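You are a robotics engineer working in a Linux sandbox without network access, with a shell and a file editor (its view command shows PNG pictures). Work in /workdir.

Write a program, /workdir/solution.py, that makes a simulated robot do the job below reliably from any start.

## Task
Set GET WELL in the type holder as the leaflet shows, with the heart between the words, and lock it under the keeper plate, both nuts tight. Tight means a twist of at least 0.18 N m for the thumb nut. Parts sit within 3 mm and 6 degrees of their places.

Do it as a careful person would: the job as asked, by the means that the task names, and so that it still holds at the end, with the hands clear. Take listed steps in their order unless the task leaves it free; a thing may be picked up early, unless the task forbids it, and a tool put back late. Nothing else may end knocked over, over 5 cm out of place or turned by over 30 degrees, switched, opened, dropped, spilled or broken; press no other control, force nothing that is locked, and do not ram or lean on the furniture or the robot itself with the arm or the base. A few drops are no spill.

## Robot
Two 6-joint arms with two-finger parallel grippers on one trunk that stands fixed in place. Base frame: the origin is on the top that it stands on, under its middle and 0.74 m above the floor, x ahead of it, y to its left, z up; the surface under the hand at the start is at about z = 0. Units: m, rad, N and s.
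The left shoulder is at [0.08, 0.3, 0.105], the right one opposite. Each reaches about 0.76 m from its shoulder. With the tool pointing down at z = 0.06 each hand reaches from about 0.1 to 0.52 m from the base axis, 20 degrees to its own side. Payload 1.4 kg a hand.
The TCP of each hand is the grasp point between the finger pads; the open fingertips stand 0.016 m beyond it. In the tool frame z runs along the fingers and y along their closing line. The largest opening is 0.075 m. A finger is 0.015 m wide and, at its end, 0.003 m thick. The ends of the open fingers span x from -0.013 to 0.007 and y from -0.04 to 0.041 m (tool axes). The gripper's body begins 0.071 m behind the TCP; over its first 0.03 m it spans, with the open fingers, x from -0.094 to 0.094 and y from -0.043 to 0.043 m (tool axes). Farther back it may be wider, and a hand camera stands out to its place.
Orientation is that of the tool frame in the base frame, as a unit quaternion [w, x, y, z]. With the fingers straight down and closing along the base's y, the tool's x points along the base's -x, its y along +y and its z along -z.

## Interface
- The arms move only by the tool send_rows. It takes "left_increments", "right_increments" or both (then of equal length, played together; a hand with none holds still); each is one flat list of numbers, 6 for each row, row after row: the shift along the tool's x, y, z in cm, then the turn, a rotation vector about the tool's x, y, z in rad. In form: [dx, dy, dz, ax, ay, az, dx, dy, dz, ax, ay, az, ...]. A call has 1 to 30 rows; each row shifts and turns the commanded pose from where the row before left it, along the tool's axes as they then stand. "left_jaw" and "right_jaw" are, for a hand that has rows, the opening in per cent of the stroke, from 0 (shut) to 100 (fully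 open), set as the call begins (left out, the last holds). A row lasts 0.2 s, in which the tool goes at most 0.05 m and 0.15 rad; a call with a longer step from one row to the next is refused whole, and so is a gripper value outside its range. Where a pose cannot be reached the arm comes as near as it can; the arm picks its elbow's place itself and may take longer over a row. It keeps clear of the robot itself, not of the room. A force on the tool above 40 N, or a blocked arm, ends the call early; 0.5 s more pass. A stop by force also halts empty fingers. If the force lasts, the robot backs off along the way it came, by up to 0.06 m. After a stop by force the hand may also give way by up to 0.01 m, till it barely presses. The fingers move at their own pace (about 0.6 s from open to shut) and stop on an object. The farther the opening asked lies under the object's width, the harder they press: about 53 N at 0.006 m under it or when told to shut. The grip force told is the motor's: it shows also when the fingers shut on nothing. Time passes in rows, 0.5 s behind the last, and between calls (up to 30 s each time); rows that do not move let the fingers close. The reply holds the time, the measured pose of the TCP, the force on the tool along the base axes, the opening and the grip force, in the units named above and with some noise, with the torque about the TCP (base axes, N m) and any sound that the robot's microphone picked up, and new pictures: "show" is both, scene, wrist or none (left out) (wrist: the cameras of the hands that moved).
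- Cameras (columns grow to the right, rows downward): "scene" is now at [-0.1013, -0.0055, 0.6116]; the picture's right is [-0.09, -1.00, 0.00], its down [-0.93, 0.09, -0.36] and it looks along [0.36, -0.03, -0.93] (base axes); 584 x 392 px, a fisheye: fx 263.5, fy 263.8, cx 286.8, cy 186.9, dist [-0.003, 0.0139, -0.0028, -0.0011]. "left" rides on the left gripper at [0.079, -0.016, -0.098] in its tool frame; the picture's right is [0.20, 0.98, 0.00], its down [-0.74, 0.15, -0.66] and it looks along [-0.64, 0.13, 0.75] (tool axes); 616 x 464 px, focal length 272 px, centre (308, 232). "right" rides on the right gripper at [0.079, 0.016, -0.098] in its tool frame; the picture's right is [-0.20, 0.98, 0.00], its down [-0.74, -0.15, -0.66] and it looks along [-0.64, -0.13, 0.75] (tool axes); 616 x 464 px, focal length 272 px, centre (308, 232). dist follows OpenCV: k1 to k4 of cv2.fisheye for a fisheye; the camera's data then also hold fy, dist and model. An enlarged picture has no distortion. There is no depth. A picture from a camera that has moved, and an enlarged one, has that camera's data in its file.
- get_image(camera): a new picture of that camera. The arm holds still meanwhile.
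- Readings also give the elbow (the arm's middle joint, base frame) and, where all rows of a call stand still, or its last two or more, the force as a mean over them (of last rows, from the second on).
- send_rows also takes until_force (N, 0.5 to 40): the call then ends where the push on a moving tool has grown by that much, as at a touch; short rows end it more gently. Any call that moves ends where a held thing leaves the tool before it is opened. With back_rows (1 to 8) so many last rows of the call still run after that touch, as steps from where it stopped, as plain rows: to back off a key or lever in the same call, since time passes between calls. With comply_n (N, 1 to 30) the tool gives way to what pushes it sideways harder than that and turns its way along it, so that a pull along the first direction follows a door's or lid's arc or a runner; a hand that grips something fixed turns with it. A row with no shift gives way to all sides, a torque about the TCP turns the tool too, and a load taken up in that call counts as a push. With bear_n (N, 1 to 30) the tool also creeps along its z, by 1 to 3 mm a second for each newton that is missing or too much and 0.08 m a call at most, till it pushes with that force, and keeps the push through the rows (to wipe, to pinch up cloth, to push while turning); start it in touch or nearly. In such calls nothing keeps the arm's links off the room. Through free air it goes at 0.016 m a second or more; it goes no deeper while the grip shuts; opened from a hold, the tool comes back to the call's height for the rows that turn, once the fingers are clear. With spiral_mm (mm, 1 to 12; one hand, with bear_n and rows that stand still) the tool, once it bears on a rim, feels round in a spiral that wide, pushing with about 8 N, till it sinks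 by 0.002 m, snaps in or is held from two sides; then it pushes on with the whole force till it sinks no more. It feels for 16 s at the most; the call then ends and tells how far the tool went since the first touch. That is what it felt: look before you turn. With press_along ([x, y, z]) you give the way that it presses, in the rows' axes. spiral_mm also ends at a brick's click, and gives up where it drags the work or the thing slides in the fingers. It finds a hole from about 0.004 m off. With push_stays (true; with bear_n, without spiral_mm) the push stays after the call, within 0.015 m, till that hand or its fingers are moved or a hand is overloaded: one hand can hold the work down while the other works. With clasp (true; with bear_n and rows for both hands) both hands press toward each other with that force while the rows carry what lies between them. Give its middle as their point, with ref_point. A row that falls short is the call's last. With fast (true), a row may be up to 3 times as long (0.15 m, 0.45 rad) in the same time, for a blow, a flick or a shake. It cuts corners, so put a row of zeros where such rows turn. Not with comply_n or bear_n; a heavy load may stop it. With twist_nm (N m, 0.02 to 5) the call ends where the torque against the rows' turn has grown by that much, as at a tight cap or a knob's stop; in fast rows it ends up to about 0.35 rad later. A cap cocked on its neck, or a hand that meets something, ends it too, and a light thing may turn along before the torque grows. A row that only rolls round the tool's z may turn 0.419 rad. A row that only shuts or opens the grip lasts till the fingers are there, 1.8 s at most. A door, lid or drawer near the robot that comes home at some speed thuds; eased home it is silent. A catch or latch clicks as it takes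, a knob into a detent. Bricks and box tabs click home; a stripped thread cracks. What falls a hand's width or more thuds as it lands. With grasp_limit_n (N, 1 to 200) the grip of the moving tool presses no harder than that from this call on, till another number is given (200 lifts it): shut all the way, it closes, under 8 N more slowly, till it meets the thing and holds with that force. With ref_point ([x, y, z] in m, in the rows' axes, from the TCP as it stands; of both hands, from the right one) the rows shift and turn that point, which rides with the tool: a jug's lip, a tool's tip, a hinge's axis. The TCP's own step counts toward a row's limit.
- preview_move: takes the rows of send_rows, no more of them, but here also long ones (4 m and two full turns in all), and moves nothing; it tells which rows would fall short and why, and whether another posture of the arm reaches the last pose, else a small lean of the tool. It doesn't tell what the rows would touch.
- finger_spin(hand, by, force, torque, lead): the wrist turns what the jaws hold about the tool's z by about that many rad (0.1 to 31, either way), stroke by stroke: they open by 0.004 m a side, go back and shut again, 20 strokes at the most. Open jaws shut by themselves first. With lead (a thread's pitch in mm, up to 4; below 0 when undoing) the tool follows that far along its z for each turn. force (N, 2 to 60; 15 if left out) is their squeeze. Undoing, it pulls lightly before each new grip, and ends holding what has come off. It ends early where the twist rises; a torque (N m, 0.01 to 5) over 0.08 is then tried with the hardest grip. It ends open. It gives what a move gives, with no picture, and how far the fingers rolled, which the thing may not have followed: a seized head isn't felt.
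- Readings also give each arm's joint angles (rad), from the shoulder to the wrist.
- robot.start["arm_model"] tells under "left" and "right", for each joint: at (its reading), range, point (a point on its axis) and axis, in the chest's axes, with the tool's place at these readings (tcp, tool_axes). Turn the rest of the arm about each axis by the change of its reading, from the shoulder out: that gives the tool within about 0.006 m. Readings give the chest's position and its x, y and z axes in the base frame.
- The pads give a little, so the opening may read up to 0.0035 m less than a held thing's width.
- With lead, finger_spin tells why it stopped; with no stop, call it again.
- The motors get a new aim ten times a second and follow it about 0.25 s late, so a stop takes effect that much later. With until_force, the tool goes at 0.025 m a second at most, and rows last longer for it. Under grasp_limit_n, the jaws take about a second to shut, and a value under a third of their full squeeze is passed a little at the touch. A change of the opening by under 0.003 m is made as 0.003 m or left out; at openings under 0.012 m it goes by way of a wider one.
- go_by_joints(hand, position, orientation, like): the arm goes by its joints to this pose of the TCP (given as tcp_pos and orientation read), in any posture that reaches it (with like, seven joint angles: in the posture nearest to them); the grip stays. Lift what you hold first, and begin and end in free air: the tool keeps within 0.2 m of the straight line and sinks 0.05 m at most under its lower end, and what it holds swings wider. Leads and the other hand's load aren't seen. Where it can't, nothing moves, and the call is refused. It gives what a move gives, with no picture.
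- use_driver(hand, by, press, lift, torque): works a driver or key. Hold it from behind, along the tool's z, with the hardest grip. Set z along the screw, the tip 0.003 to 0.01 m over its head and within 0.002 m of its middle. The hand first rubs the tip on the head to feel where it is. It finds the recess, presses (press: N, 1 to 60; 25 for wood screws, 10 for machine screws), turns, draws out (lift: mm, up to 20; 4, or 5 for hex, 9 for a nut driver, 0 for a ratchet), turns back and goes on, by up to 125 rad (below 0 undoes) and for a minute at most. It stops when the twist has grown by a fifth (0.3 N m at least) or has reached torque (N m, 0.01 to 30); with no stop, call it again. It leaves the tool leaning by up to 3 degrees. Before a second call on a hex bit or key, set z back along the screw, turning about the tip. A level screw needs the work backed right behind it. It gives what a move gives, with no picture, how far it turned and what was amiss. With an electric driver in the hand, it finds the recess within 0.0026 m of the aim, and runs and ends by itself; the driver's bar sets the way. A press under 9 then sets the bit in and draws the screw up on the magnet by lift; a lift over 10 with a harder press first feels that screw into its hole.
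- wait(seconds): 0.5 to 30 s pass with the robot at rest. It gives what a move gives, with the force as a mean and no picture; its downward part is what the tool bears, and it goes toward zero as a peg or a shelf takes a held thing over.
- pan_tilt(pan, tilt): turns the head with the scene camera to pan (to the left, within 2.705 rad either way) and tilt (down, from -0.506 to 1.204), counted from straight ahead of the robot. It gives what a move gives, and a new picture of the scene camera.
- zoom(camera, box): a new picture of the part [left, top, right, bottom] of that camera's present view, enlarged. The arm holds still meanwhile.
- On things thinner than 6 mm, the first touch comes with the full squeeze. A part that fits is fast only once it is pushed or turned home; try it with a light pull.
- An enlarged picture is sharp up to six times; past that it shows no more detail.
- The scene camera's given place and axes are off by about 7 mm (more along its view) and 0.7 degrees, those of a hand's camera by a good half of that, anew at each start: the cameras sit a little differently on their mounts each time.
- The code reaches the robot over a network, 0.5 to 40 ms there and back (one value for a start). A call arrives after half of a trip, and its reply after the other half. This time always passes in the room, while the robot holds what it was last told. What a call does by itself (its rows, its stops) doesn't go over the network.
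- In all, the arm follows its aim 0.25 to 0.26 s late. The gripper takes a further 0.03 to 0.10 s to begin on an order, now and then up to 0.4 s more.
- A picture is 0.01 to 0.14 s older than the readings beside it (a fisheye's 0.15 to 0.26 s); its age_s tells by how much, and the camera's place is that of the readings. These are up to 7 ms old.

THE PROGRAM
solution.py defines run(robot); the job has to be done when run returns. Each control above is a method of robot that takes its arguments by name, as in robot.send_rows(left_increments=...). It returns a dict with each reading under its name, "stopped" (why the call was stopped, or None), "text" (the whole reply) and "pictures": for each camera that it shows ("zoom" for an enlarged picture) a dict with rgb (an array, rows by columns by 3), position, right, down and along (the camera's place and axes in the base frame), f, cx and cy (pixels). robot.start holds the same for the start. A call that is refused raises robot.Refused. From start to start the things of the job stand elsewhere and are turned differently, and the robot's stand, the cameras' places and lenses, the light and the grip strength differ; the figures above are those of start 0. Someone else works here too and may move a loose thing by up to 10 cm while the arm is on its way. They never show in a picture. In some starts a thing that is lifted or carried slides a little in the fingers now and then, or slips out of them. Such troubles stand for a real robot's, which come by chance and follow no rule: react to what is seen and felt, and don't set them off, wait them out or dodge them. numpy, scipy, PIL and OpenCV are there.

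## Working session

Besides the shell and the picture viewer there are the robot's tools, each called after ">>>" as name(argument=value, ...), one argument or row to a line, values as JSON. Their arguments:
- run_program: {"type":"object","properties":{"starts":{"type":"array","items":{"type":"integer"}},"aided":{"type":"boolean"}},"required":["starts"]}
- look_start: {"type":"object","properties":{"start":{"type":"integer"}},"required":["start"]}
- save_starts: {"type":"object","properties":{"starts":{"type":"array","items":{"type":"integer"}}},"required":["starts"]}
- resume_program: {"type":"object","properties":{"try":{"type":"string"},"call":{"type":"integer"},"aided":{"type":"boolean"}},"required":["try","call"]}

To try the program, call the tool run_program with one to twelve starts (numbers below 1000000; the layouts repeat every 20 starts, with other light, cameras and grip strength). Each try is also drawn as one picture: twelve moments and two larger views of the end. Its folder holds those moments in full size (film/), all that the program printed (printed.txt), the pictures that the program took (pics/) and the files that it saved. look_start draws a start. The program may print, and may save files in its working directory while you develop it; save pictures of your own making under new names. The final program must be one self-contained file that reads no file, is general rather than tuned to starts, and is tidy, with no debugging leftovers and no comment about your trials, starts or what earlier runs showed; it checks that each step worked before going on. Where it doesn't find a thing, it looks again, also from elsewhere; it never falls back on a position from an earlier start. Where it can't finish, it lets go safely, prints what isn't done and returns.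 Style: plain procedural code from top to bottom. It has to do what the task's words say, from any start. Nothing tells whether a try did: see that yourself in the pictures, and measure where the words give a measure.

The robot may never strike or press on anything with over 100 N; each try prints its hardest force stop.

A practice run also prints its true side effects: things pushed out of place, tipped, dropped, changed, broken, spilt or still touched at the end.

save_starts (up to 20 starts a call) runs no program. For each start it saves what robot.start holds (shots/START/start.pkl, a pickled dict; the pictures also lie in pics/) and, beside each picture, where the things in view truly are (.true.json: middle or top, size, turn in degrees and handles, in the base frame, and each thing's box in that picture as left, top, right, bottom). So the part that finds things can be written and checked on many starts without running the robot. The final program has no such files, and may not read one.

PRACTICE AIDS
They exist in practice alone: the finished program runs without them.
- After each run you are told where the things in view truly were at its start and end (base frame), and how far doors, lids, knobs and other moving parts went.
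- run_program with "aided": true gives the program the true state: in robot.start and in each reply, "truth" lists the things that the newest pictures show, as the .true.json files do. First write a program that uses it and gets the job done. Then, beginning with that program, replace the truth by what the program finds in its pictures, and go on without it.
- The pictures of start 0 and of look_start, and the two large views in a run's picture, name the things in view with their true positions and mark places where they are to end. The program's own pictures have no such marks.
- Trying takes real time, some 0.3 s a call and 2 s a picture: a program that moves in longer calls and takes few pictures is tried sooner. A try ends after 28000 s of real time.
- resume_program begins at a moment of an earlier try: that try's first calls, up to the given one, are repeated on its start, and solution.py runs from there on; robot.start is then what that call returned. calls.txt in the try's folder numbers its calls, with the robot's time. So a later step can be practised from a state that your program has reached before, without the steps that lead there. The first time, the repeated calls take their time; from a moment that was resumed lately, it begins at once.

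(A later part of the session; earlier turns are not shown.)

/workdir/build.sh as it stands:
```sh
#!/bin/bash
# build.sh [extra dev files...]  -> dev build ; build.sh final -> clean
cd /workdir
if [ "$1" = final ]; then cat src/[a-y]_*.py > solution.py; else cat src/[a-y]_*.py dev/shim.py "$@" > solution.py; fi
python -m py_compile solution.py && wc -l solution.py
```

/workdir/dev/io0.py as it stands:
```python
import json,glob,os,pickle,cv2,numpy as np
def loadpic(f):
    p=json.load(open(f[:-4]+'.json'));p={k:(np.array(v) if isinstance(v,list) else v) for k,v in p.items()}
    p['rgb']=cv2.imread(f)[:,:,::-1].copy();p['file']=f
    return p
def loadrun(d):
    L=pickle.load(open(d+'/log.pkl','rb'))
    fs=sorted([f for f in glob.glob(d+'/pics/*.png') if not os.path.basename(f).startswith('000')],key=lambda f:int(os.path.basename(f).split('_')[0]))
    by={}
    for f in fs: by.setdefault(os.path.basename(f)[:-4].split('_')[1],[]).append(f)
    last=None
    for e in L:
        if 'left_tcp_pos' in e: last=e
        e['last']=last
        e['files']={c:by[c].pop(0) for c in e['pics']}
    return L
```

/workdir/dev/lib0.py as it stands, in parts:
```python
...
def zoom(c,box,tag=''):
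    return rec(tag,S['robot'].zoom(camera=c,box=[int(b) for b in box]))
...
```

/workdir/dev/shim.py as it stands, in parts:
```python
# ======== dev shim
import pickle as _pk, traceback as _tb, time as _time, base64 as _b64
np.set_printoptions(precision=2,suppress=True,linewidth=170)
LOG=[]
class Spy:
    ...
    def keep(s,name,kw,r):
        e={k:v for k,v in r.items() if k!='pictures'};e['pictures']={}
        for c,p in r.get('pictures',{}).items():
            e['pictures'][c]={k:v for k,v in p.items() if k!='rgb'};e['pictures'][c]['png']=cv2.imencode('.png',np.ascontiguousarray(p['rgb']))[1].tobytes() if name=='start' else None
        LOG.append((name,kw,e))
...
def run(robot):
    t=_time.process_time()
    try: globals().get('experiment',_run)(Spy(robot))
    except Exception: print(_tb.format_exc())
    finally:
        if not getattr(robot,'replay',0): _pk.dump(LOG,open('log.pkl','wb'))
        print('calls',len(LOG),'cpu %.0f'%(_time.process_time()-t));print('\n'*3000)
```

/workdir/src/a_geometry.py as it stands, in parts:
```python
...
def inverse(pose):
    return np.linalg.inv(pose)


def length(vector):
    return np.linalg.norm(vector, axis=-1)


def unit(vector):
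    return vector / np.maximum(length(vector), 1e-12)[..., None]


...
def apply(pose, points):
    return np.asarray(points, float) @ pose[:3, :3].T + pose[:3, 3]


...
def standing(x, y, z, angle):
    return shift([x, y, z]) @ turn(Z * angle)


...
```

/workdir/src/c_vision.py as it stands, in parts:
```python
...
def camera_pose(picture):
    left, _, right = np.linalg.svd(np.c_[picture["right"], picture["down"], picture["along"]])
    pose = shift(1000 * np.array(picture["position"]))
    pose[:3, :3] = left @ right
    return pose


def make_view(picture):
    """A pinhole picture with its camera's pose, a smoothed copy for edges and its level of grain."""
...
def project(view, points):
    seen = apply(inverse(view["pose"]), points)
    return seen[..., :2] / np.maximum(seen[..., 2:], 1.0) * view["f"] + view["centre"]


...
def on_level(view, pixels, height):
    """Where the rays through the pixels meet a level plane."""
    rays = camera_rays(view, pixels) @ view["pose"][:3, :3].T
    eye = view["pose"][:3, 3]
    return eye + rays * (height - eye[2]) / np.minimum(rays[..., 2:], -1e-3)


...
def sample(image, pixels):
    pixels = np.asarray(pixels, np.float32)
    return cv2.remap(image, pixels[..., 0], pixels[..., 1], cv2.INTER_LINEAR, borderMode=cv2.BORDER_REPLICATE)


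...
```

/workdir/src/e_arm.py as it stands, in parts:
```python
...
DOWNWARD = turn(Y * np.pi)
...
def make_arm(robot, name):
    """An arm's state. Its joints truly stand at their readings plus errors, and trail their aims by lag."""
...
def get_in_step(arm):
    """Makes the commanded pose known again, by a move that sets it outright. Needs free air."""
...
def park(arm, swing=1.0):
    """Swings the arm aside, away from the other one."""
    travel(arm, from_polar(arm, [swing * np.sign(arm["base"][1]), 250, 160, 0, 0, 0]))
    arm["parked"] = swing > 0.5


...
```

```bash
cd /workdir; cat tab.py; python tab.py | cut -c1-260 | head -48; python - <<'E'
import json
t=json.load(open('/workdir/shots/0/pics/000_scene.true.json'))
print(json.dumps(t)[:2500])
E
```

```text
import json,pickle
for s in range(20):
    th={}
    for c in ['scene','left','right']:
        for t in json.load(open(f'shots/{s}/pics/000_{c}.true.json'))['things']:
            th[(t['name'],tuple(t['centre']))]=t
    d=pickle.load(open(f'shots/{s}/start.pkl','rb'))
    print('---',s,d['head pan, tilt'],d['left_tcp_pos'],d['right_tcp_pos'],d['pictures']['scene']['position'])
    print('; '.join(f"{t['name'].replace('letter ','').replace(' block','')} {t['centre'][0]:.3f},{t['centre'][1]:.3f},{t.get('yaw')}"+(f" T{t['tilt']}" if t.get('tilt') else '') for k,t in sorted(th.items())))
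--- 0 [-0.093, 1.201] [0.3979, 0.2948, 0.1167] [0.3978, -0.2942, 0.1245] [-0.1013 -0.0055  0.6116]
gingham 0.298,0.414,None; keeper plate 0.425,-0.130,-90.0; c 0.320,-0.330,-83.0; e 0.208,0.130,97.0; e 0.486,-0.426,27.0; f 0.320,0.070,-90.0; g 0.430,0.073,112.0; l 0.352,0.226,-111.0; l 0.363,-0.444,90.0; t 0.328,0.123,165.0; w 0.483,-0.345,-10.0; plate rest
--- 1 [-0.286, 0.911] [0.3982, 0.2938, 0.1171] [0.3979, -0.2942, 0.125] [-0.0832 -0.0227  0.6314]
gingham 0.298,0.414,None; keeper plate 0.418,-0.145,-94.0; c 0.301,-0.338,-87.0; e 0.383,-0.474,2.0; e 0.449,0.114,170.0; f 0.326,0.061,-94.0; g 0.279,0.192,57.0; l 0.206,0.164,105.0; l 0.443,-0.408,130.0; t 0.356,0.190,147.0; w 0.484,-0.154,26.0; plate rest 0
--- 2 [-0.197, 1.18] [0.3979, 0.2941, 0.1171] [0.3978, -0.2941, 0.1245] [-0.1007 -0.0118  0.6127]
gingham 0.298,0.464,None; heart 0.302,-0.433,-85.0; keeper plate 0.425,-0.080,-90.0; c 0.320,-0.280,-83.0; e 0.162,-0.291,30.0; e 0.214,0.174,-61.0; f 0.320,0.120,-90.0; g 0.163,0.115,-104.0; l 0.275,-0.373,-105.0; l 0.381,0.261,166.0; t 0.285,0.286,159.0; w 0
--- 3 [0.052, 1.201] [0.3977, 0.2942, 0.1114] [0.3984, -0.2951, 0.1249] [-0.1012  0.0031  0.6116]
gingham 0.298,0.414,None; keeper plate 0.425,-0.130,-90.0; c 0.320,-0.330,-83.0; e 0.162,-0.464,-8.0; e 0.363,0.093,-1.0; f 0.320,0.070,-90.0; g 0.457,0.071,-130.0; l 0.242,0.057,-67.0; l 0.471,-0.393,176.0; t 0.423,0.211,-117.0; w 0.473,-0.320,-117.0; plate r
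--- 4 [0.0, 1.023] [0.3976, 0.2938, 0.1204] [0.3968, -0.2944, 0.1261] [-0.0875 -0.      0.6232]
gingham 0.298,0.414,None; keeper plate 0.425,-0.130,-90.0; leaflet 0.656,-0.130,-90.0; c 0.320,-0.330,-83.0; e 0.469,-0.409,58.0; e 0.474,0.190,-179.0; f 0.320,0.070,-90.0; g 0.369,0.229,49.0; l 0.502,0.084,16.0; t 0.411,0.083,51.0; w 0.412,-0.286,-171.0; plat
--- 5 [-0.04, 0.819] [0.3976, 0.294, 0.1243] [0.3979, -0.2948, 0.1245] [-0.0747 -0.0034  0.6393]
gingham 0.298,0.314,None; heart 0.454,-0.537,-58.0; keeper plate 0.425,-0.230,-90.0; c 0.320,-0.430,-83.0; e 0.226,-0.513,111.0; e 0.323,-0.064,58.0; g 0.240,0.096,101.0; l 0.252,-0.032,118.0; l 0.354,-0.571,159.0; t 0.452,0.106,155.0; w 0.413,-0.374,73.0; pla
--- 6 [-0.035, 1.143] [0.3951, 0.2945, 0.1182] [0.3983, -0.2941, 0.1247] [-0.0966 -0.0022  0.615 ]
gingham 0.298,0.314,None; keeper plate 0.425,-0.230,-90.0; leaflet 0.656,-0.230,-90.0; c 0.320,-0.430,-83.0; e 0.311,0.028,-165.0; f 0.320,-0.030,-90.0; g 0.124,0.055,87.0; l 0.269,-0.568,56.0; l 0.367,0.113,-138.0; t 0.201,0.103,128.0; w 0.486,-0.212,83.0; pl
--- 7 [-0.344, 1.049] [0.3972, 0.2938, 0.1092] [0.3981, -0.2941, 0.1249] [-0.0936 -0.0237  0.6213]
gingham 0.298,0.414,None; heart 0.467,-0.420,-83.0; keeper plate 0.422,-0.136,-91.0; c 0.314,-0.335,-84.0; e 0.224,0.079,58.0; e 0.351,-0.498,-171.0; f 0.320,0.065,-91.0; g 0.196,0.183,-62.0; l 0.317,0.214,150.0; t 0.251,0.181,-80.0; w 0.502,-0.348,-86.0; plat
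--- 8 [-0.696, 1.201] [0.397, 0.2937, 0.1174] [0.3974, -0.2937, 0.1247] [-0.1148 -0.0377  0.6115]
gingham 0.298,0.414,None; keeper plate 0.425,-0.130,-90.0; leaflet 0.656,-0.130,-90.0; c 0.320,-0.330,-83.0; e 0.168,0.142,-30.0 T90; e 0.358,-0.463,-79.0; f 0.320,0.070,-90.0; g 0.194,0.214,112.0; l 0.324,0.023,-86.0; t 0.143,0.051,-54.0; w 0.500,-0.338,-147.
--- 9 [0.257, 0.846] [0.3977, 0.2939, 0.117] [0.3978, -0.2944, 0.1247] [-0.079   0.0213  0.637 ]
gingham 0.298,0.514,None; heart 0.192,-0.298,-71.0; keeper plate 0.408,-0.037,-90.0; c 0.303,-0.237,-83.0; e 0.195,0.241,-35.0; e 0.248,-0.341,-53.0; f 0.304,0.163,-90.0; g 0.481,0.188,9.0; l 0.284,-0.395,168.0; l 0.395,0.288,-37.0; t 0.240,0.308,-27.0; w 0.49
--- 10 [-0.51, 0.82] [0.3966, 0.2942, 0.118] [0.398, -0.2944, 0.125] [-0.0856 -0.0415  0.6392]
gingham 0.248,0.414,None; keeper plate 0.373,-0.141,-89.0; leaflet 0.604,-0.136,-89.0; c 0.273,-0.343,-82.0; e 0.283,-0.428,-84.0; e 0.413,0.184,46.0; g 0.166,0.108,-9.0; l 0.312,0.187,-64.0; l 0.343,-0.469,159.0; t 0.124,0.146,-71.0 T31; w 0.469,-0.130,120.0;
--- 11 [-0.34, 1.201] [0.3972, 0.2941, 0.1168] [0.3974, -0.2947, 0.1245] [-0.1045 -0.0197  0.6115]
gingham 0.298,0.314,None; heart 0.110,-0.420,145.0; keeper plate 0.425,-0.230,-90.0; leaflet 0.656,-0.230,-90.0; c 0.320,-0.430,-83.0; e 0.365,0.002,-76.0; g 0.288,0.096,-166.0; l 0.107,-0.041,117.0; l 0.173,-0.458,49.0; t 0.324,-0.066,-141.0; w 0.462,-0.412,4
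--- 12 [-0.688, 0.984] [0.3965, 0.2936, 0.1176] [0.398, -0.2946, 0.1252] [-0.1019 -0.0476  0.626 ]
gingham 0.248,0.264,None; heart 0.241,-0.581,86.0; keeper plate 0.375,-0.280,-90.0; leaflet 0.606,-0.280,-90.0; e 0.032,-0.471,-178.0; e 0.401,0.060,135.0; f 0.270,-0.080,-90.0; g 0.307,0.088,-165.0; l 0.127,-0.069,88.0 T16; l 0.292,-0.579,-23.0; t 0.188,0.004
--- 13 [-0.557, 1.201] [0.3973, 0.2936, 0.118] [0.3977, -0.2947, 0.1255] [-0.11   -0.0311  0.6115]
gingham 0.298,0.464,None; heart 0.228,-0.353,128.0; keeper plate 0.425,-0.080,-90.0; c 0.320,-0.280,-83.0; e 0.399,0.249,-18.0; f 0.320,0.120,-90.0; g 0.199,0.191,29.0; l 0.165,-0.279,-122.0; l 0.315,0.248,160.0; t 0.212,0.144,-96.0; w 0.466,-0.234,-89.0; plat
--- 14 [-0.086, 1.161] [0.3974, 0.2948, 0.1164] [0.3975, -0.2943, 0.1246] [-0.0982 -0.0053  0.6139]
gingham 0.298,0.414,None; heart 0.185,-0.486,-116.0; keeper plate 0.404,-0.139,-90.0; c 0.300,-0.340,-83.0; e 0.389,0.085,171.0; e 0.425,-0.475,-83.0; g 0.269,0.167,-84.0; l 0.236,0.083,170.0; l 0.345,-0.479,114.0; t 0.224,0.226,174.0; w 0.426,-0.285,176.0; pl
--- 15 [-0.168, 1.201] [0.3975, 0.2942, 0.1172] [0.3975, -0.2958, 0.1252] [-0.102  -0.0098  0.6115]
gingham 0.298,0.414,None; heart 0.365,-0.468,139.0; keeper plate 0.407,-0.132,-90.0; c 0.300,-0.331,-83.0; e 0.191,0.163,-159.0; e 0.195,-0.335,65.0; g 0.186,0.070,78.0; l 0.413,-0.461,-34.0; l 0.438,0.079,-95.0; t 0.188,0.212,-27.0; w 0.500,-0.228,57.0; plate
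--- 16 [-0.096, 0.972] [0.3969, 0.2935, 0.118] [0.3984, -0.2946, 0.1246] [-0.0844 -0.0073  0.6269]
gingham 0.298,0.414,None; heart 0.423,-0.475,-175.0; keeper plate 0.425,-0.130,-90.0; c 0.320,-0.330,-83.0; e 0.348,0.237,-101.0; f 0.320,0.070,-90.0; g 0.471,0.102,-175.0; l 0.152,0.052,-91.0; l 0.351,-0.486,129.0; t 0.178,0.176,-55.0 T15; w 0.364,-0.308,80.0
--- 17 [0.134, 0.71] [0.3948, 0.2941, 0.1185] [0.3971, -0.2942, 0.1253] [-0.0701  0.0121  0.6489]
gingham 0.298,0.414,None; heart 0.212,-0.386,-19.0; keeper plate 0.425,-0.130,-90.0; c 0.320,-0.330,-83.0; e 0.141,-0.321,174.0; e 0.450,0.090,-61.0; g 0.248,0.057,63.0; l 0.125,0.084,105.0; l 0.278,-0.382,-15.0; t 0.124,0.147,-57.0; w 0.451,-0.345,-148.0; pla
--- 18 [-0.443, 0.642] [0.3978, 0.2939, 0.1174] [0.3979, -0.2946, 0.1249] [-0.0754 -0.0401  0.6552]
gingham 0.298,0.514,None; heart 0.183,-0.256,51.0 T26; keeper plate 0.423,-0.045,-90.0; c 0.319,-0.246,-83.0; e 0.231,0.246,131.0; f 0.317,0.154,-90.0; g 0.294,0.247,145.0; l 0.408,-0.364,143.0; l 0.434,0.197,-30.0; t 0.247,0.198,164.0; w 0.466,-0.263,52.0; pl
--- 19 [-0.353, 1.063] [0.3976, 0.2939, 0.1181] [0.3979, -0.295, 0.126] [-0.0946 -0.0241  0.6204]
gingham 0.298,0.414,None; keeper plate 0.425,-0.130,-90.0; c 0.320,-0.330,-83.0; e 0.422,-0.471,-93.0; e 0.451,0.219,26.0; f 0.320,0.070,-90.0; g 0.293,0.176,-169.0; l 0.298,-0.411,27.0; l 0.386,0.207,-174.0; t 0.495,0.093,111.0; w 0.456,-0.319,7.0; plate rest
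{"time_s": 0.0, "things": [{"name": "type holder", "centre": [0.305, -0.13, 0.026], "size": [0.25, 0.074, 0.039], "yaw": -90.0, "tilt": 0, "foot_top_z": [0.006, 0.045], "box": [270, 110, 362, 142]}, {"name": "letter g block", "centre": [0.43, 0.073, 0.019], "size": [0.016, 0.026, 0.025], "yaw": 112.0, "tilt": 0, "foot_top_z": [0.006, 0.031], "box": [238, 91, 247, 102]}, {"name": "letter e block", "centre": [0.486, -0.426, 0.019], "size": [0.016, 0.026, 0.025], "yaw": 27.0, "tilt": 0, "foot_top_z": [0.006, 0.031], "box": [388, 73, 398, 83]}, {"name": "letter t block", "centre": [0.328, 0.123, 0.019], "size": [0.016, 0.026, 0.025], "yaw": 165.0, "tilt": 0, "foot_top_z": [0.006, 0.031], "box": [220, 120, 231, 131]}, {"name": "letter w block", "centre": [0.483, -0.345, 0.019], "size": [0.016, 0.026, 0.025], "yaw": -10.0, "tilt": 0, "foot_top_z": [0.006, 0.031], "box": [366, 73, 375, 82]}, {"name": "letter e block", "centre": [0.208, 0.13, 0.019], "size": [0.016, 0.026, 0.025], "yaw": 97.0, "tilt": 0, "foot_top_z": [0.006, 0.031], "box": [218, 158, 226, 171]}, {"name": "letter l block", "centre": [0.363, -0.444, 0.019], "size": [0.016, 0.026, 0.025], "yaw": 90.0, "tilt": 0, "foot_top_z": [0.006, 0.031], "box": [405, 101, 413, 112]}, {"name": "letter l block", "centre": [0.352, 0.226, 0.019], "size": [0.016, 0.026, 0.025], "yaw": -111.0, "tilt": 0, "foot_top_z": [0.006, 0.031], "box": [186, 118, 197, 129]}, {"name": "keeper plate", "centre": [0.425, -0.13, 0.018], "size": [0.236, 0.04, 0.006], "yaw": -90.0, "tilt": 0, "foot_top_z": [0.015, 0.021], "box": [270, 83, 349, 102]}, {"name": "thumb nut", "centre": [0.411, 0.157, 0.015], "size": [0.028, 0.028, 0.018], "yaw": -37.0, "tilt": 0, "foot_top_z": [0.006, 0.024], "box": [209, 100, 219, 109]}, {"name": "thumb nut", "centre": [0.395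, -0.4, 0.015], "size": [0.028, 0.028, 0.018], "yaw": -90.0, "tilt": 0, "foot_top_z": [0.006, 0.024], "box": [390, 93, 399, 102]}, {"name": "letter c block", "centre": [0.32, -0.33, 0.019], "size": [0.016, 0.026, 0.025], "yaw": -83.0, "tilt": 0, "foot_top_z": [0.006, 0.031], "box": [377, 111, 386, 123]}, {"name": "gingham", "centre": [0.298, 0.414, 0.024], "corners": [[0.198, 0.428, 0.001], [0.278, 0.29, 0.016], [0.417, 0.331, 0.001], [0.355, 0.504, 0.001]], "top_z": 0.068, "own_corners": [[0.328, 0.511, 0.003], [0.226, 0.451, 0.001], [0.268, 0.474, 0.027], [0.417, 0.331, 0.001]], "lies_open": 0.22, "box": [119, 114, 173, 170]}, {"name": "plate rest", "centre": [0.425, -0.13, 0.011], "
```

View /workdir/runs/008_start12/film.png

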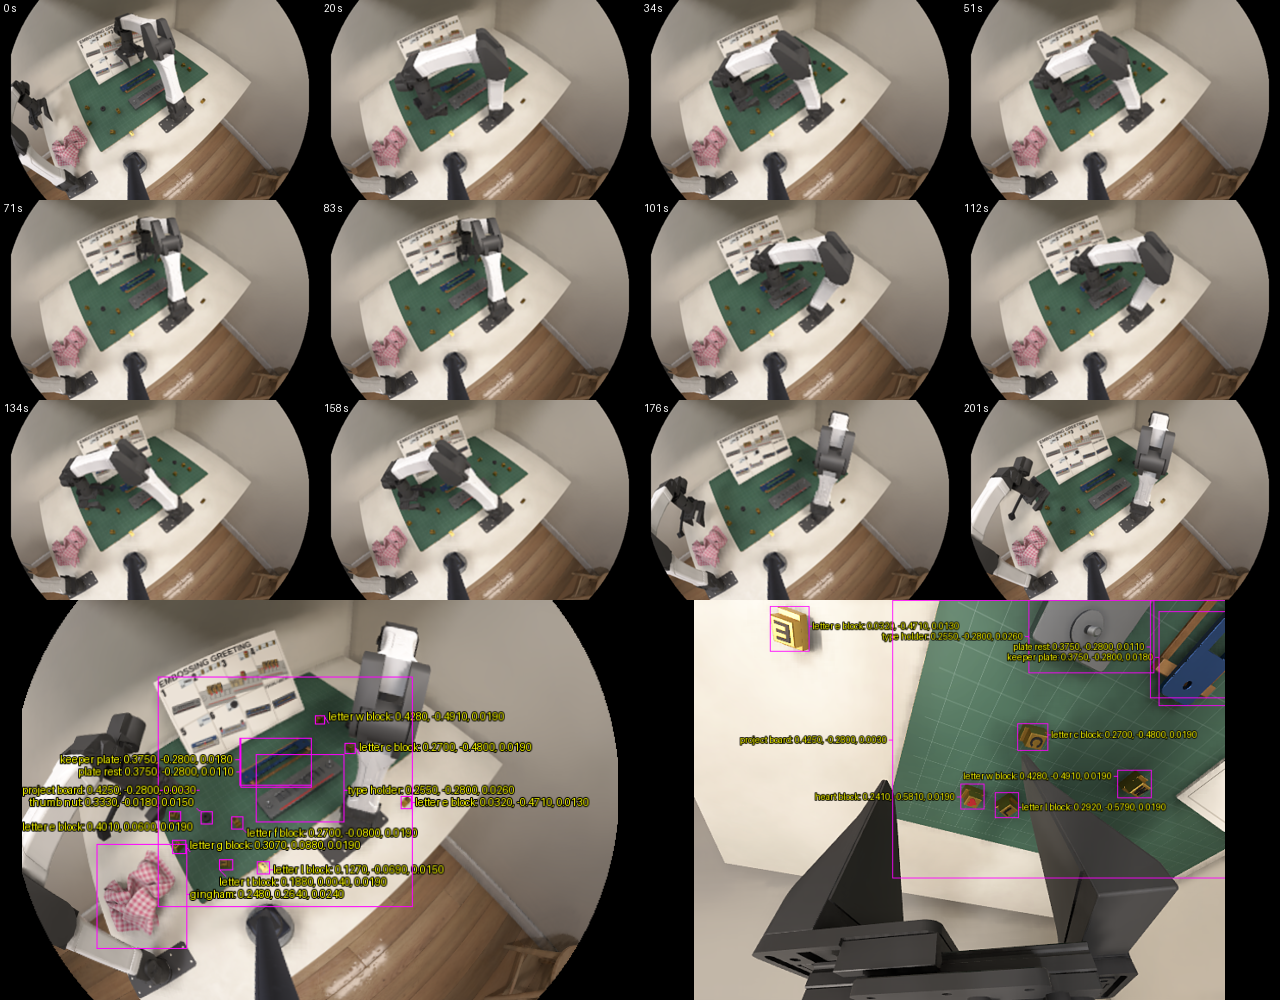

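```bash
cd /workdir; python - <<'E'
s=open('dev/shim.py').read()
s=s.replace(""";e['pictures'][c]['png']=cv2.imencode('.png',np.ascontiguousarray(p['rgb']))[1].tobytes() if name=='start' else None""","")
s=s.replace("_pk.dump(LOG,open('log.pkl','wb'))","_pk.dump(_lz.compress(_pk.dumps(LOG)),open('log.pkl','wb'))")
s=s.replace("import pickle as _pk,","import lzma as _lz, pickle as _pk,")
open('dev/shim.py','w').write(s)
E
cat >> dev/dv.py <<'E'
import lzma
def rundir(name): return glob.glob('/workdir/runs/'+name)[0] if '*' in name else '/workdir/runs/'+name
def loadlog(name):
    d=rundir(name);L=pickle.loads(lzma.decompress(pickle.load(open(d+'/log.pkl','rb'))))
    by={}
    for f in sorted(glob.glob(d+'/pics/*.png'),key=lambda f:int(os.path.basename(f).split('_')[0])): by.setdefault(os.path.basename(f)[:-4].split('_')[1],[]).append(f)
    for n,kw,r in L:
        if isinstance(r,dict):
            for c,p in r['pictures'].items(): p['file']=by[c].pop(0) if by.get(c) else None
    return L
def pic(L,i,c=None):
    P=L[i][2]['pictures'];p=dict(P[c or list(P)[0]]);p['rgb']=cv2.imread(p['file'])[:,:,::-1].copy();return p
def truth0(s):
    th={}
    for c in ['scene','left','right']:
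        for t in json.load(open(f'/workdir/shots/{s%20}/pics/000_{c}.true.json'))['things']: th[(t['name'],tuple(t['centre']))]=t
    return list(th.values())
E
cat > dev/x2.py <<'E'
def fisheye_pixel(picture, point):
    seen = apply(inverse(camera_pose(picture)), point)
    return np.array([picture["cx"], picture["cy"]]) + picture["f"] * np.arctan2(length(seen[:2]), seen[2]) * unit(seen[:2])
def experiment(robot):
    arms={h:make_arm(robot,h) for h in ('left','right')}
    for a in arms.values(): get_in_step(a);park(a,1.2)
    for ys in ((-560,-270,0,260),(-560,-330)):
        p=robot.pan_tilt(pan=0,tilt=1.1)['pictures']['scene']
        for x in (70,260,470):
            for y in ys:
                c=fisheye_pixel(p,[x,y,10]);robot.zoom(camera='scene',box=np.round(np.r_[c-[65,44],c+[65,44]]).astype(int).tolist())
        park(arms['right'],-0.8)
E
./build.sh dev/x2.py
```

```text
926 solution.py
```

>>> run_program(
  starts=[2,8,11,12,18,10],
)

```text
start 2: the program ran to its end; ended at 22 s after 26 calls; force stops 0; side effects: none; picture: runs/009_start2/film.png
truly, at the start (base frame, m): type holder middle [0.31, -0.066, 0.026], turned -84.0 degrees; letter g block middle [0.163, 0.115, 0.013], turned -104.0 degrees; letter e block middle [0.162, -0.291, 0.013], turned 30.0 degrees; letter t block middle [0.285, 0.286, 0.019], turned 159.0 degrees; heart block middle [0.302, -0.433, 0.019], turned -85.0 degrees; letter w block middle [0.521, 0.003, 0.019], turned 20.0 degrees; letter e block middle [0.214, 0.174, 0.019], turned -61.0 degrees; letter l block middle [0.275, -0.373, 0.019], turned -105.0 degrees; letter l block middle [0.381, 0.261, 0.019], turned 166.0 degrees; keeper plate middle [0.425, -0.08, 0.018], turned -90.0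 degrees; thumb nut middle [0.395, 0.19, 0.015], turned -90.0 degrees; thumb nut middle [0.395, -0.35, 0.015], turned -90.0 degrees; letter c block middle [0.32, -0.28, 0.019], turned -83.0 degrees; letter f block middle [0.32, 0.12, 0.019], turned -90.0 degrees; gingham middle [0.298, 0.464, 0.024], its own corners [[0.328, 0.561, 0.003], [0.226, 0.501, 0.001], [0.268, 0.524, 0.027], [0.417, 0.381, 0.001]], 22% lying open; plate rest middle [0.425, -0.08, 0.011], turned -90.0 degrees
truly, at the end (base frame, m): type holder middle [0.31, -0.066, 0.026], turned -84.0 degrees; letter g block middle [0.163, 0.115, 0.013], turned -104.0 degrees; letter e block middle [0.162, -0.291, 0.013], turned 30.0 degrees; letter t block middle [0.285, 0.286, 0.019], turned 159.0 degrees; heart block middle [0.302, -0.433, 0.019], turned -85.0 degrees; letter w block middle [0.521, 0.003, 0.019], turned 20.0 degrees; letter e block middle [0.214, 0.174, 0.019], turned -61.0 degrees; letter l block middle [0.275, -0.373, 0.019], turned -105.0 degrees; letter l block middle [0.381, 0.261, 0.019], turned 166.0 degrees; keeper plate middle [0.425, -0.08, 0.018], turned -90.0 degrees; thumb nut middle [0.395, 0.19, 0.015], turned -90.0 degrees; thumb nut middle [0.395, -0.35, 0.015], turned -90.0 degrees; gingham middle [0.298, 0.464, 0.024], its own corners [[0.328, 0.561, 0.003], [0.226, 0.501, 0.001], [0.268, 0.524, 0.027], [0.417, 0.381, 0.001]], 22% lying open; letter c block middle [0.32, -0.28, 0.019], turned -83.0 degrees; plate rest middle [0.425, -0.08, 0.011], turned -90.0 degrees; project board middle [0.475, -0.08, 0.003], turned -90.0 degrees

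start 8: the program ran to its end; ended at 23 s after 26 calls; force stops 0; side effects: none; picture: runs/009_start8/film.png
truly, at the start (base frame, m): type holder middle [0.309, -0.176, 0.026], turned -97.0 degrees; letter g block middle [0.194, 0.214, 0.019], turned 112.0 degrees; letter e block middle [0.358, -0.463, 0.019], turned -79.0 degrees; letter t block middle [0.143, 0.051, 0.013], turned -54.0 degrees; letter w block middle [0.5, -0.338, 0.019], turned -147.0 degrees; letter e block middle [0.168, 0.142, 0.008], turned -30.0 degrees; letter l block middle [0.324, 0.023, 0.019], turned -86.0 degrees; keeper plate middle [0.425, -0.13, 0.018], turned -90.0 degrees; thumb nut middle [0.395, 0.14, 0.015], turned -90.0 degrees; thumb nut middle [0.395, -0.4, 0.015], turned -90.0 degrees; letter c block middle [0.32, -0.33, 0.019], turned -83.0 degrees; gingham middle [0.298, 0.414, 0.024], its own corners [[0.328, 0.511, 0.003], [0.226, 0.451, 0.001], [0.268, 0.474, 0.027], [0.417, 0.331, 0.001]], 22% lying open; plate rest middle [0.425, -0.13, 0.011], turned -90.0 degrees; project board middle [0.475, -0.13, 0.003], turned -90.0 degrees; letter f block middle [0.32, 0.07, 0.019], turned -90.0 degrees; leaflet middle [0.656, -0.13, 0.139], turned -90.0 degrees
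truly, at the end (base frame, m): type holder middle [0.309, -0.176, 0.026], turned -97.0 degrees; letter g block middle [0.194, 0.214, 0.019], turned 112.0 degrees; letter e block middle [0.358, -0.463, 0.019], turned -79.0 degrees; letter t block middle [0.143, 0.051, 0.013], turned -54.0 degrees; heart block middle [0.288, -0.493, 0.019], turned -87.0 degrees; letter w block middle [0.5, -0.338, 0.019], turned -147.0 degrees; letter e block middle [0.168, 0.142, 0.008], turned -30.0 degrees; letter l block middle [0.172, -0.342, 0.013], turned -82.0 degrees; letter l block middle [0.324, 0.023, 0.019], turned -86.0 degrees; keeper plate middle [0.425, -0.13, 0.018], turned -90.0 degrees; thumb nut middle [0.395, 0.14, 0.015], turned -90.0 degrees; thumb nut middle [0.395, -0.4, 0.015], turned -90.0 degrees; gingham middle [0.298, 0.414, 0.024], its own corners [[0.328, 0.511, 0.003], [0.226, 0.451, 0.001], [0.268, 0.474, 0.027], [0.417, 0.331, 0.001]], 22% lying open; letter c block middle [0.32, -0.33, 0.019], turned -83.0 degrees; plate rest middle [0.425, -0.13, 0.011], turned -90.0 degrees; letter f block middle [0.32, 0.07, 0.019], turned -90.0 degrees

start 11: the program ran to its end; ended at 23 s after 26 calls; force stops 0; side effects: none; picture: runs/009_start11/film.png
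truly, at the start (base frame, m): type holder middle [0.305, -0.23, 0.026], turned -90.0 degrees; letter g block middle [0.288, 0.096, 0.019], turned -166.0 degrees; letter t block middle [0.324, -0.066, 0.019], turned -141.0 degrees; heart block middle [0.11, -0.42, 0.013], turned 145.0 degrees; letter w block middle [0.462, -0.412, 0.019], turned 41.0 degrees; letter e block middle [0.365, 0.002, 0.019], turned -76.0 degrees; letter l block middle [0.173, -0.458, 0.013], turned 49.0 degrees; letter l block middle [0.107, -0.041, 0.013], turned 117.0 degrees; keeper plate middle [0.425, -0.23, 0.018], turned -90.0 degrees; thumb nut middle [0.395, 0.04, 0.015], turned -90.0 degrees; thumb nut middle [0.395, -0.5, 0.015], turned -90.0 degrees; plate rest middle [0.425, -0.23, 0.011], turned -90.0 degrees; gingham middle [0.298, 0.314, 0.024], its own corners [[0.328, 0.411, 0.003], [0.226, 0.351, 0.001], [0.268, 0.374, 0.027], [0.417, 0.231, 0.001]], 22% lying open; project board middle [0.475, -0.23, 0.003], turned -90.0 degrees; letter c block middle [0.32, -0.43, 0.019], turned -83.0 degrees; leaflet middle [0.656, -0.23, 0.139], turned -90.0 degrees
truly, at the end (base frame, m): type holder middle [0.305, -0.23, 0.026], turned -90.0 degrees; letter g block middle [0.288, 0.096, 0.019], turned -166.0 degrees; letter e block middle [0.356, -0.568, 0.019], turned -162.0 degrees; letter t block middle [0.324, -0.066, 0.019], turned -141.0 degrees; letter w block middle [0.462, -0.412, 0.019], turned 41.0 degrees; letter e block middle [0.365, 0.002, 0.019], turned -76.0 degrees; letter l block middle [0.107, -0.041, 0.013], turned 117.0 degrees; keeper plate middle [0.425, -0.23, 0.018], turned -90.0 degrees; thumb nut middle [0.395, 0.04, 0.015], turned -90.0 degrees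; thumb nut middle [0.395, -0.5, 0.015], turned -90.0 degrees; letter f block middle [0.32, -0.03, 0.019], turned -90.0 degrees; plate rest middle [0.425, -0.23, 0.011], turned -90.0 degrees; gingham middle [0.298, 0.314, 0.024], its own corners [[0.328, 0.411, 0.003], [0.226, 0.351, 0.001], [0.268, 0.374, 0.027], [0.417, 0.231, 0.001]], 22% lying open; project board middle [0.475, -0.23, 0.003], turned -90.0 degrees; letter c block middle [0.32, -0.43, 0.019], turned -83.0 degrees

start 12: the program ran to its end; ended at 23 s after 26 calls; force stops 0; side effects: none; picture: runs/009_start12/film.png
truly, at the start (base frame, m): type holder middle [0.255, -0.28, 0.026], turned -90.0 degrees; letter g block middle [0.307, 0.088, 0.019], turned -165.0 degrees; letter e block middle [0.032, -0.471, 0.013], turned -178.0 degrees; letter t block middle [0.188, 0.004, 0.019], turned -31.0 degrees; heart block middle [0.241, -0.581, 0.019], turned 86.0 degrees; letter w block middle [0.428, -0.491, 0.019], turned -10.0 degrees; letter e block middle [0.401, 0.06, 0.019], turned 135.0 degrees; letter l block middle [0.292, -0.579, 0.019], turned -23.0 degrees; letter l block middle [0.127, -0.069, 0.015], turned 88.0 degrees; keeper plate middle [0.375, -0.28, 0.018], turned -90.0 degrees; thumb nut middle [0.333, -0.018, 0.015], turned 163.0 degrees; plate rest middle [0.375, -0.28, 0.011], turned -90.0 degrees; project board middle [0.425, -0.28, 0.003], turned -90.0 degrees; gingham middle [0.248, 0.264, 0.024], its own corners [[0.278, 0.361, 0.003], [0.176, 0.301, 0.001], [0.218, 0.324, 0.027], [0.367, 0.181, 0.001]], 22% lying open; leaflet middle [0.606, -0.28, 0.139], turned -90.0 degrees; letter f block middle [0.27, -0.08, 0.019], turned -90.0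 degrees
truly, at the end (base frame, m): type holder middle [0.255, -0.28, 0.026], turned -90.0 degrees; letter g block middle [0.307, 0.088, 0.019], turned -165.0 degrees; letter e block middle [0.032, -0.471, 0.013], turned -178.0 degrees; letter t block middle [0.188, 0.004, 0.019], turned -31.0 degrees; letter w block middle [0.428, -0.491, 0.019], turned -10.0 degrees; letter e block middle [0.401, 0.06, 0.019], turned 135.0 degrees; letter l block middle [0.292, -0.579, 0.019], turned -23.0 degrees; letter l block middle [0.127, -0.069, 0.015], turned 88.0 degrees; keeper plate middle [0.375, -0.28, 0.018], turned -90.0 degrees; thumb nut middle [0.333, -0.018, 0.015], turned 163.0 degrees; thumb nut middle [0.345, -0.55, 0.015], turned -90.0 degrees; letter f block middle [0.27, -0.08, 0.019], turned -90.0 degrees; plate rest middle [0.375, -0.28, 0.011], turned -90.0 degrees; gingham middle [0.248, 0.264, 0.024], its own corners [[0.278, 0.361, 0.003], [0.176, 0.301, 0.001], [0.218, 0.324, 0.027], [0.367, 0.181, 0.001]], 22% lying open; project board middle [0.425, -0.28, 0.003], turned -90.0 degrees; letter c block middle [0.27, -0.48, 0.019], turned -83.0 degrees

start 18: the program ran to its end; ended at 23 s after 26 calls; force stops 0; side effects: none; picture: runs/009_start18/film.png
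truly, at the start (base frame, m): type holder middle [0.303, -0.046, 0.026], turned -90.0 degrees; letter g block middle [0.294, 0.247, 0.019], turned 145.0 degrees; letter t block middle [0.247, 0.198, 0.019], turned 164.0 degrees; heart block middle [0.183, -0.256, 0.017], turned 51.0 degrees; letter w block middle [0.466, -0.263, 0.019], turned 52.0 degrees; letter e block middle [0.231, 0.246, 0.019], turned 131.0 degrees; letter l block middle [0.408, -0.364, 0.019], turned 143.0 degrees; letter l block middle [0.434, 0.197, 0.019], turned -30.0 degrees; keeper plate middle [0.423, -0.045, 0.018], turned -90.0 degrees; thumb nut middle [0.392, 0.225, 0.015], turned -90.0 degrees; thumb nut middle [0.394, -0.315, 0.015], turned -90.0 degrees; letter c block middle [0.319, -0.246, 0.019], turned -83.0 degrees; letter f block middle [0.317, 0.154, 0.019], turned -90.0 degrees; gingham middle [0.298, 0.514, 0.024], its own corners [[0.328, 0.611, 0.003], [0.226, 0.551, 0.001], [0.268, 0.574, 0.027], [0.417, 0.431, 0.001]], 22% lying open; plate rest middle [0.423, -0.045, 0.011], turned -90.0 degrees; project board middle [0.473, -0.045, 0.003], turned -90.0 degrees
truly, at the end (base frame, m): type holder middle [0.303, -0.046, 0.026], turned -90.0 degrees; letter g block middle [0.294, 0.247, 0.019], turned 145.0 degrees; letter e block middle [0.209, -0.362, 0.019], turned 110.0 degrees; letter t block middle [0.247, 0.198, 0.019], turned 164.0 degrees; heart block middle [0.183, -0.256, 0.017], turned 51.0 degrees; letter w block middle [0.466, -0.263, 0.019], turned 52.0 degrees; letter e block middle [0.231, 0.246, 0.019], turned 131.0 degrees; letter l block middle [0.408, -0.364, 0.019], turned 143.0 degrees; letter l block middle [0.434, 0.197, 0.019],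 turned -30.0 degrees; keeper plate middle [0.423, -0.045, 0.018], turned -90.0 degrees; thumb nut middle [0.392, 0.225, 0.015], turned -90.0 degrees; thumb nut middle [0.394, -0.315, 0.015], turned -90.0 degrees; letter c block middle [0.319, -0.246, 0.019], turned -83.0 degrees; gingham middle [0.298, 0.514, 0.024], its own corners [[0.328, 0.611, 0.003], [0.226, 0.551, 0.001], [0.268, 0.574, 0.027], [0.417, 0.431, 0.001]], 22% lying open; plate rest middle [0.423, -0.045, 0.011], turned -90.0 degrees; project board middle [0.473, -0.045, 0.003], turned -90.0 degrees

start 10: the program ran to its end; ended at 23 s after 26 calls; force stops 0; side effects: none; picture: runs/009_start10/film.png
truly, at the start (base frame, m): type holder middle [0.236, -0.177, 0.026], turned -82.0 degrees; letter g block middle [0.166, 0.108, 0.019], turned -9.0 degrees; letter e block middle [0.283, -0.428, 0.019], turned -84.0 degrees; letter t block middle [0.124, 0.146, 0.017], turned -71.0 degrees; letter w block middle [0.469, -0.13, 0.019], turned 120.0 degrees; letter e block middle [0.413, 0.184, 0.019], turned 46.0 degrees; letter l block middle [0.343, -0.469, 0.019], turned 159.0 degrees; letter l block middle [0.312, 0.187, 0.019], turned -64.0 degrees; keeper plate middle [0.373, -0.141, 0.018], turned -89.0 degrees; thumb nut middle [0.337, 0.128, 0.015], turned -89.0 degrees; thumb nut middle [0.349, -0.411, 0.015], turned -89.0 degrees; letter c block middle [0.273, -0.343, 0.019], turned -82.0 degrees; plate rest middle [0.373, -0.141, 0.011], turned -89.0 degrees; project board middle [0.423, -0.14, 0.003], turned -89.0 degrees; gingham middle [0.248, 0.414, 0.024], its own corners [[0.278, 0.511, 0.003], [0.176, 0.451, 0.001], [0.218, 0.474, 0.027], [0.367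, 0.331, 0.001]], 22% lying open; leaflet middle [0.604, -0.136, 0.139], turned -89.0 degrees
truly, at the end (base frame, m): type holder middle [0.236, -0.177, 0.026], turned -82.0 degrees; letter g block middle [0.166, 0.108, 0.019], turned -9.0 degrees; letter e block middle [0.283, -0.428, 0.019], turned -84.0 degrees; letter t block middle [0.124, 0.146, 0.017], turned -71.0 degrees; letter w block middle [0.469, -0.13, 0.019], turned 120.0 degrees; letter e block middle [0.413, 0.184, 0.019], turned 46.0 degrees; letter l block middle [0.343, -0.469, 0.019], turned 159.0 degrees; letter l block middle [0.312, 0.187, 0.019], turned -64.0 degrees; keeper plate middle [0.373, -0.141, 0.018], turned -89.0 degrees; thumb nut middle [0.337, 0.128, 0.015], turned -89.0 degrees; thumb nut middle [0.349, -0.411, 0.015], turned -89.0 degrees; gingham middle [0.248, 0.414, 0.024], its own corners [[0.278, 0.511, 0.003], [0.176, 0.451, 0.001], [0.218, 0.474, 0.027], [0.367, 0.331, 0.001]], 22% lying open; plate rest middle [0.373, -0.141, 0.011], turned -89.0 degrees; letter c block middle [0.273, -0.343, 0.019], turned -82.0 degrees; letter f block middle [0.264, 0.057, 0.019], turned -89.0 degrees; project board middle [0.423, -0.14, 0.003], turned -89.0 degrees
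```

```bash
cd /workdir/dev; cat > a21.py <<'E'
from dv import *
def mosaic(views):
    top={"f":1e5/1.5,"centre":np.array([374.5,199.5]),"pose":standing(280,-140,1e5+12,np.pi/2)@DOWNWARD}
    pts=on_level(top,np.dstack(np.meshgrid(np.arange(750),np.arange(400))),12)
    rgb=np.zeros((400,750,3),np.uint8);best=np.full((400,750),1.0)
    for v in views:
        px=project(v,pts);out=np.abs(px/v['centre']-1).max(-1);m=out<best;rgb[m]=sample(v['rgb'],px)[m];best=np.minimum(best,out)
    return {**top,'rgb':rgb}
ims=[]
for s in (2,8,11,12,18,10):
    L=loadlog('009_start%d'%s);Z_=[i for i,e in enumerate(L) if e[0]=='zoom']
    vs=[make_view(pic(L,i)) for i in Z_]
    a=mosaic(vs[:12]);b=mosaic(vs[12:]);ims.append(np.hstack([a['rgb'],b['rgb'][:,350:]])[:,:,::-1])
    print(s,[round(v['f']) for v in vs],vs[0]['rgb'].shape)
cv2.imwrite('/tmp/m1.png',np.vstack(ims[:3]));cv2.imwrite('/tmp/m2.png',np.vstack(ims[3:]))
E
python a21.py
```

```text
Traceback (most recent call last):
  File "/workdir/dev/a21.py", line 11, in <module>
    L=loadlog('009_start%d'%s);Z_=[i for i,e in enumerate(L) if e[0]=='zoom']
  File "/workdir/dev/dv.py", line 41, in loadlog
    d=rundir(name);L=pickle.loads(lzma.decompress(pickle.load(open(d+'/log.pkl','rb'))))
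                                                              ~~~~^^^^^^^^^^^^^^^^^^^
FileNotFoundError: [Errno 2] No such file or directory: '/workdir/runs/009_start2/log.pkl'
```

View /tmp/m1.png

```text
The path /tmp/m1.png does not exist. Please provide a valid path.
```

View /tmp/m2.png

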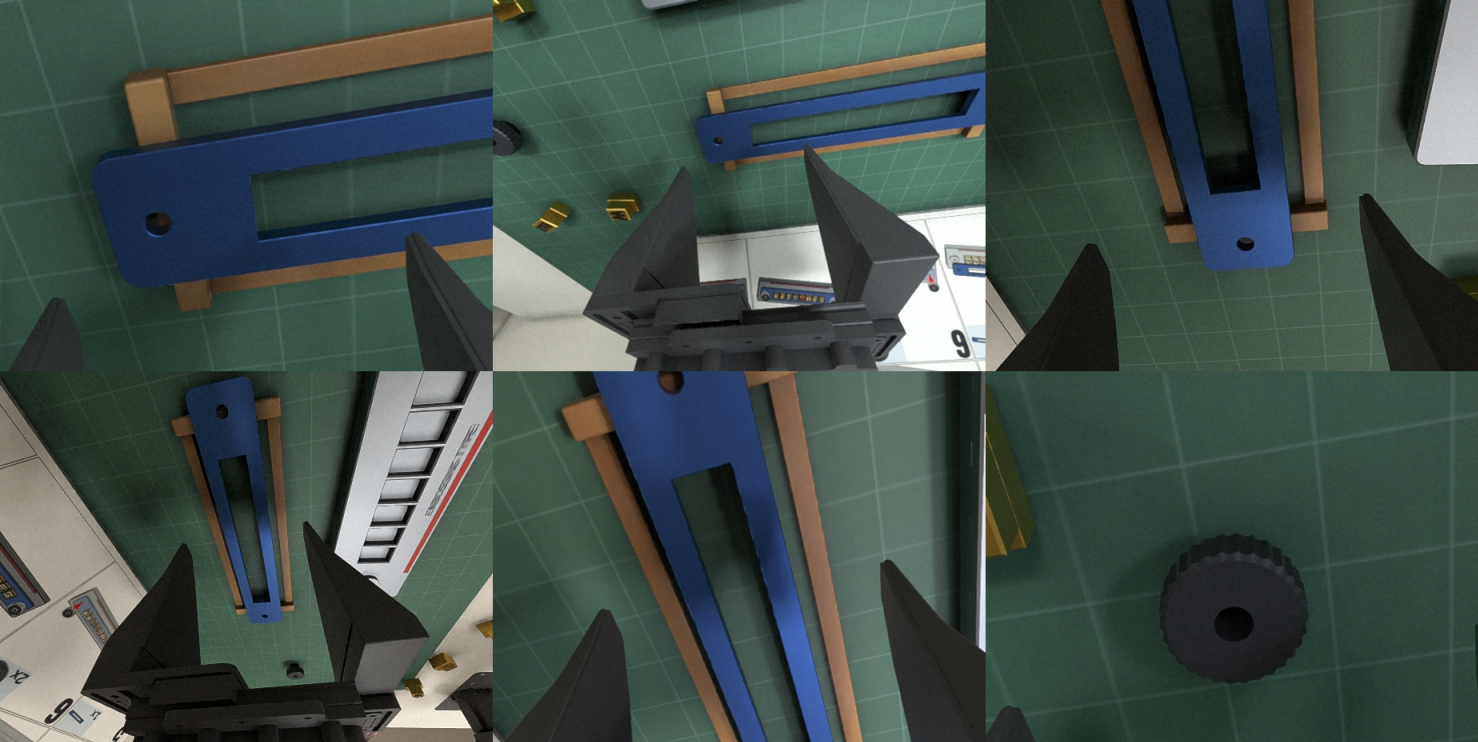

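```bash
cd /workdir; sed -i "s/if not getattr(robot,'replay',0): _pk.dump/if 'REPLAY' not in globals(): _pk.dump/" dev/shim.py; grep -n "log.pkl" dev/shim.py; ls runs/009_start2 runs/009_start2/pics | head -30; cd dev; sed -i "s/L=loadlog('009_start%d'%s);Z_=.*/Z_=sorted(glob.glob('\/workdir\/runs\/009_start%d\/pics\/*zoom.png'%s))/; s/vs=\[make_view(pic(L,i)) for i in Z_\]/vs=[V(f) for f in Z_]/" a21.py; python a21.py
```

```text
34:        if 'REPLAY' not in globals(): _pk.dump(_lz.compress(_pk.dumps(LOG)),open('log.pkl','wb'))
runs/009_start2:
calls.txt
film
film.png
pics
printed.txt
solution.py

runs/009_start2/pics:
000_left.json
000_left.png
000_right.json
000_right.png
000_scene.json
000_scene.png
007_scene.json
007_scene.png
008_zoom.json
008_zoom.png
009_zoom.json
009_zoom.png
010_zoom.json
010_zoom.png
011_zoom.json
011_zoom.png
012_zoom.json
012_zoom.png
013_zoom.json
013_zoom.png
014_zoom.json
2 [563, 904, 1102, 915, 667, 980, 1139, 988, 686, 953, 1080, 964, 563, 828, 667, 917, 686, 899] (584, 584, 3)
8 [561, 903, 1102, 915, 667, 977, 1140, 988, 686, 955, 1080, 966, 561, 826, 667, 914, 686, 900] (584, 584, 3)
11 [566, 903, 1102, 915, 667, 980, 1139, 988, 686, 953, 1080, 960, 566, 828, 667, 917, 686, 899] (584, 584, 3)
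12 [561, 903, 1101, 913, 667, 981, 1140, 988, 686, 955, 1082, 966, 561, 826, 667, 914, 688, 900] (584, 584, 3)
18 [561, 903, 1102, 915, 667, 977, 1140, 992, 686, 955, 1080, 966, 561, 826, 667, 914, 682, 900] (584, 584, 3)
10 [561, 903, 1102, 915, 667, 980, 1139, 988, 686, 953, 1080, 964, 561, 828, 667, 917, 686, 899] (584, 584, 3)
```

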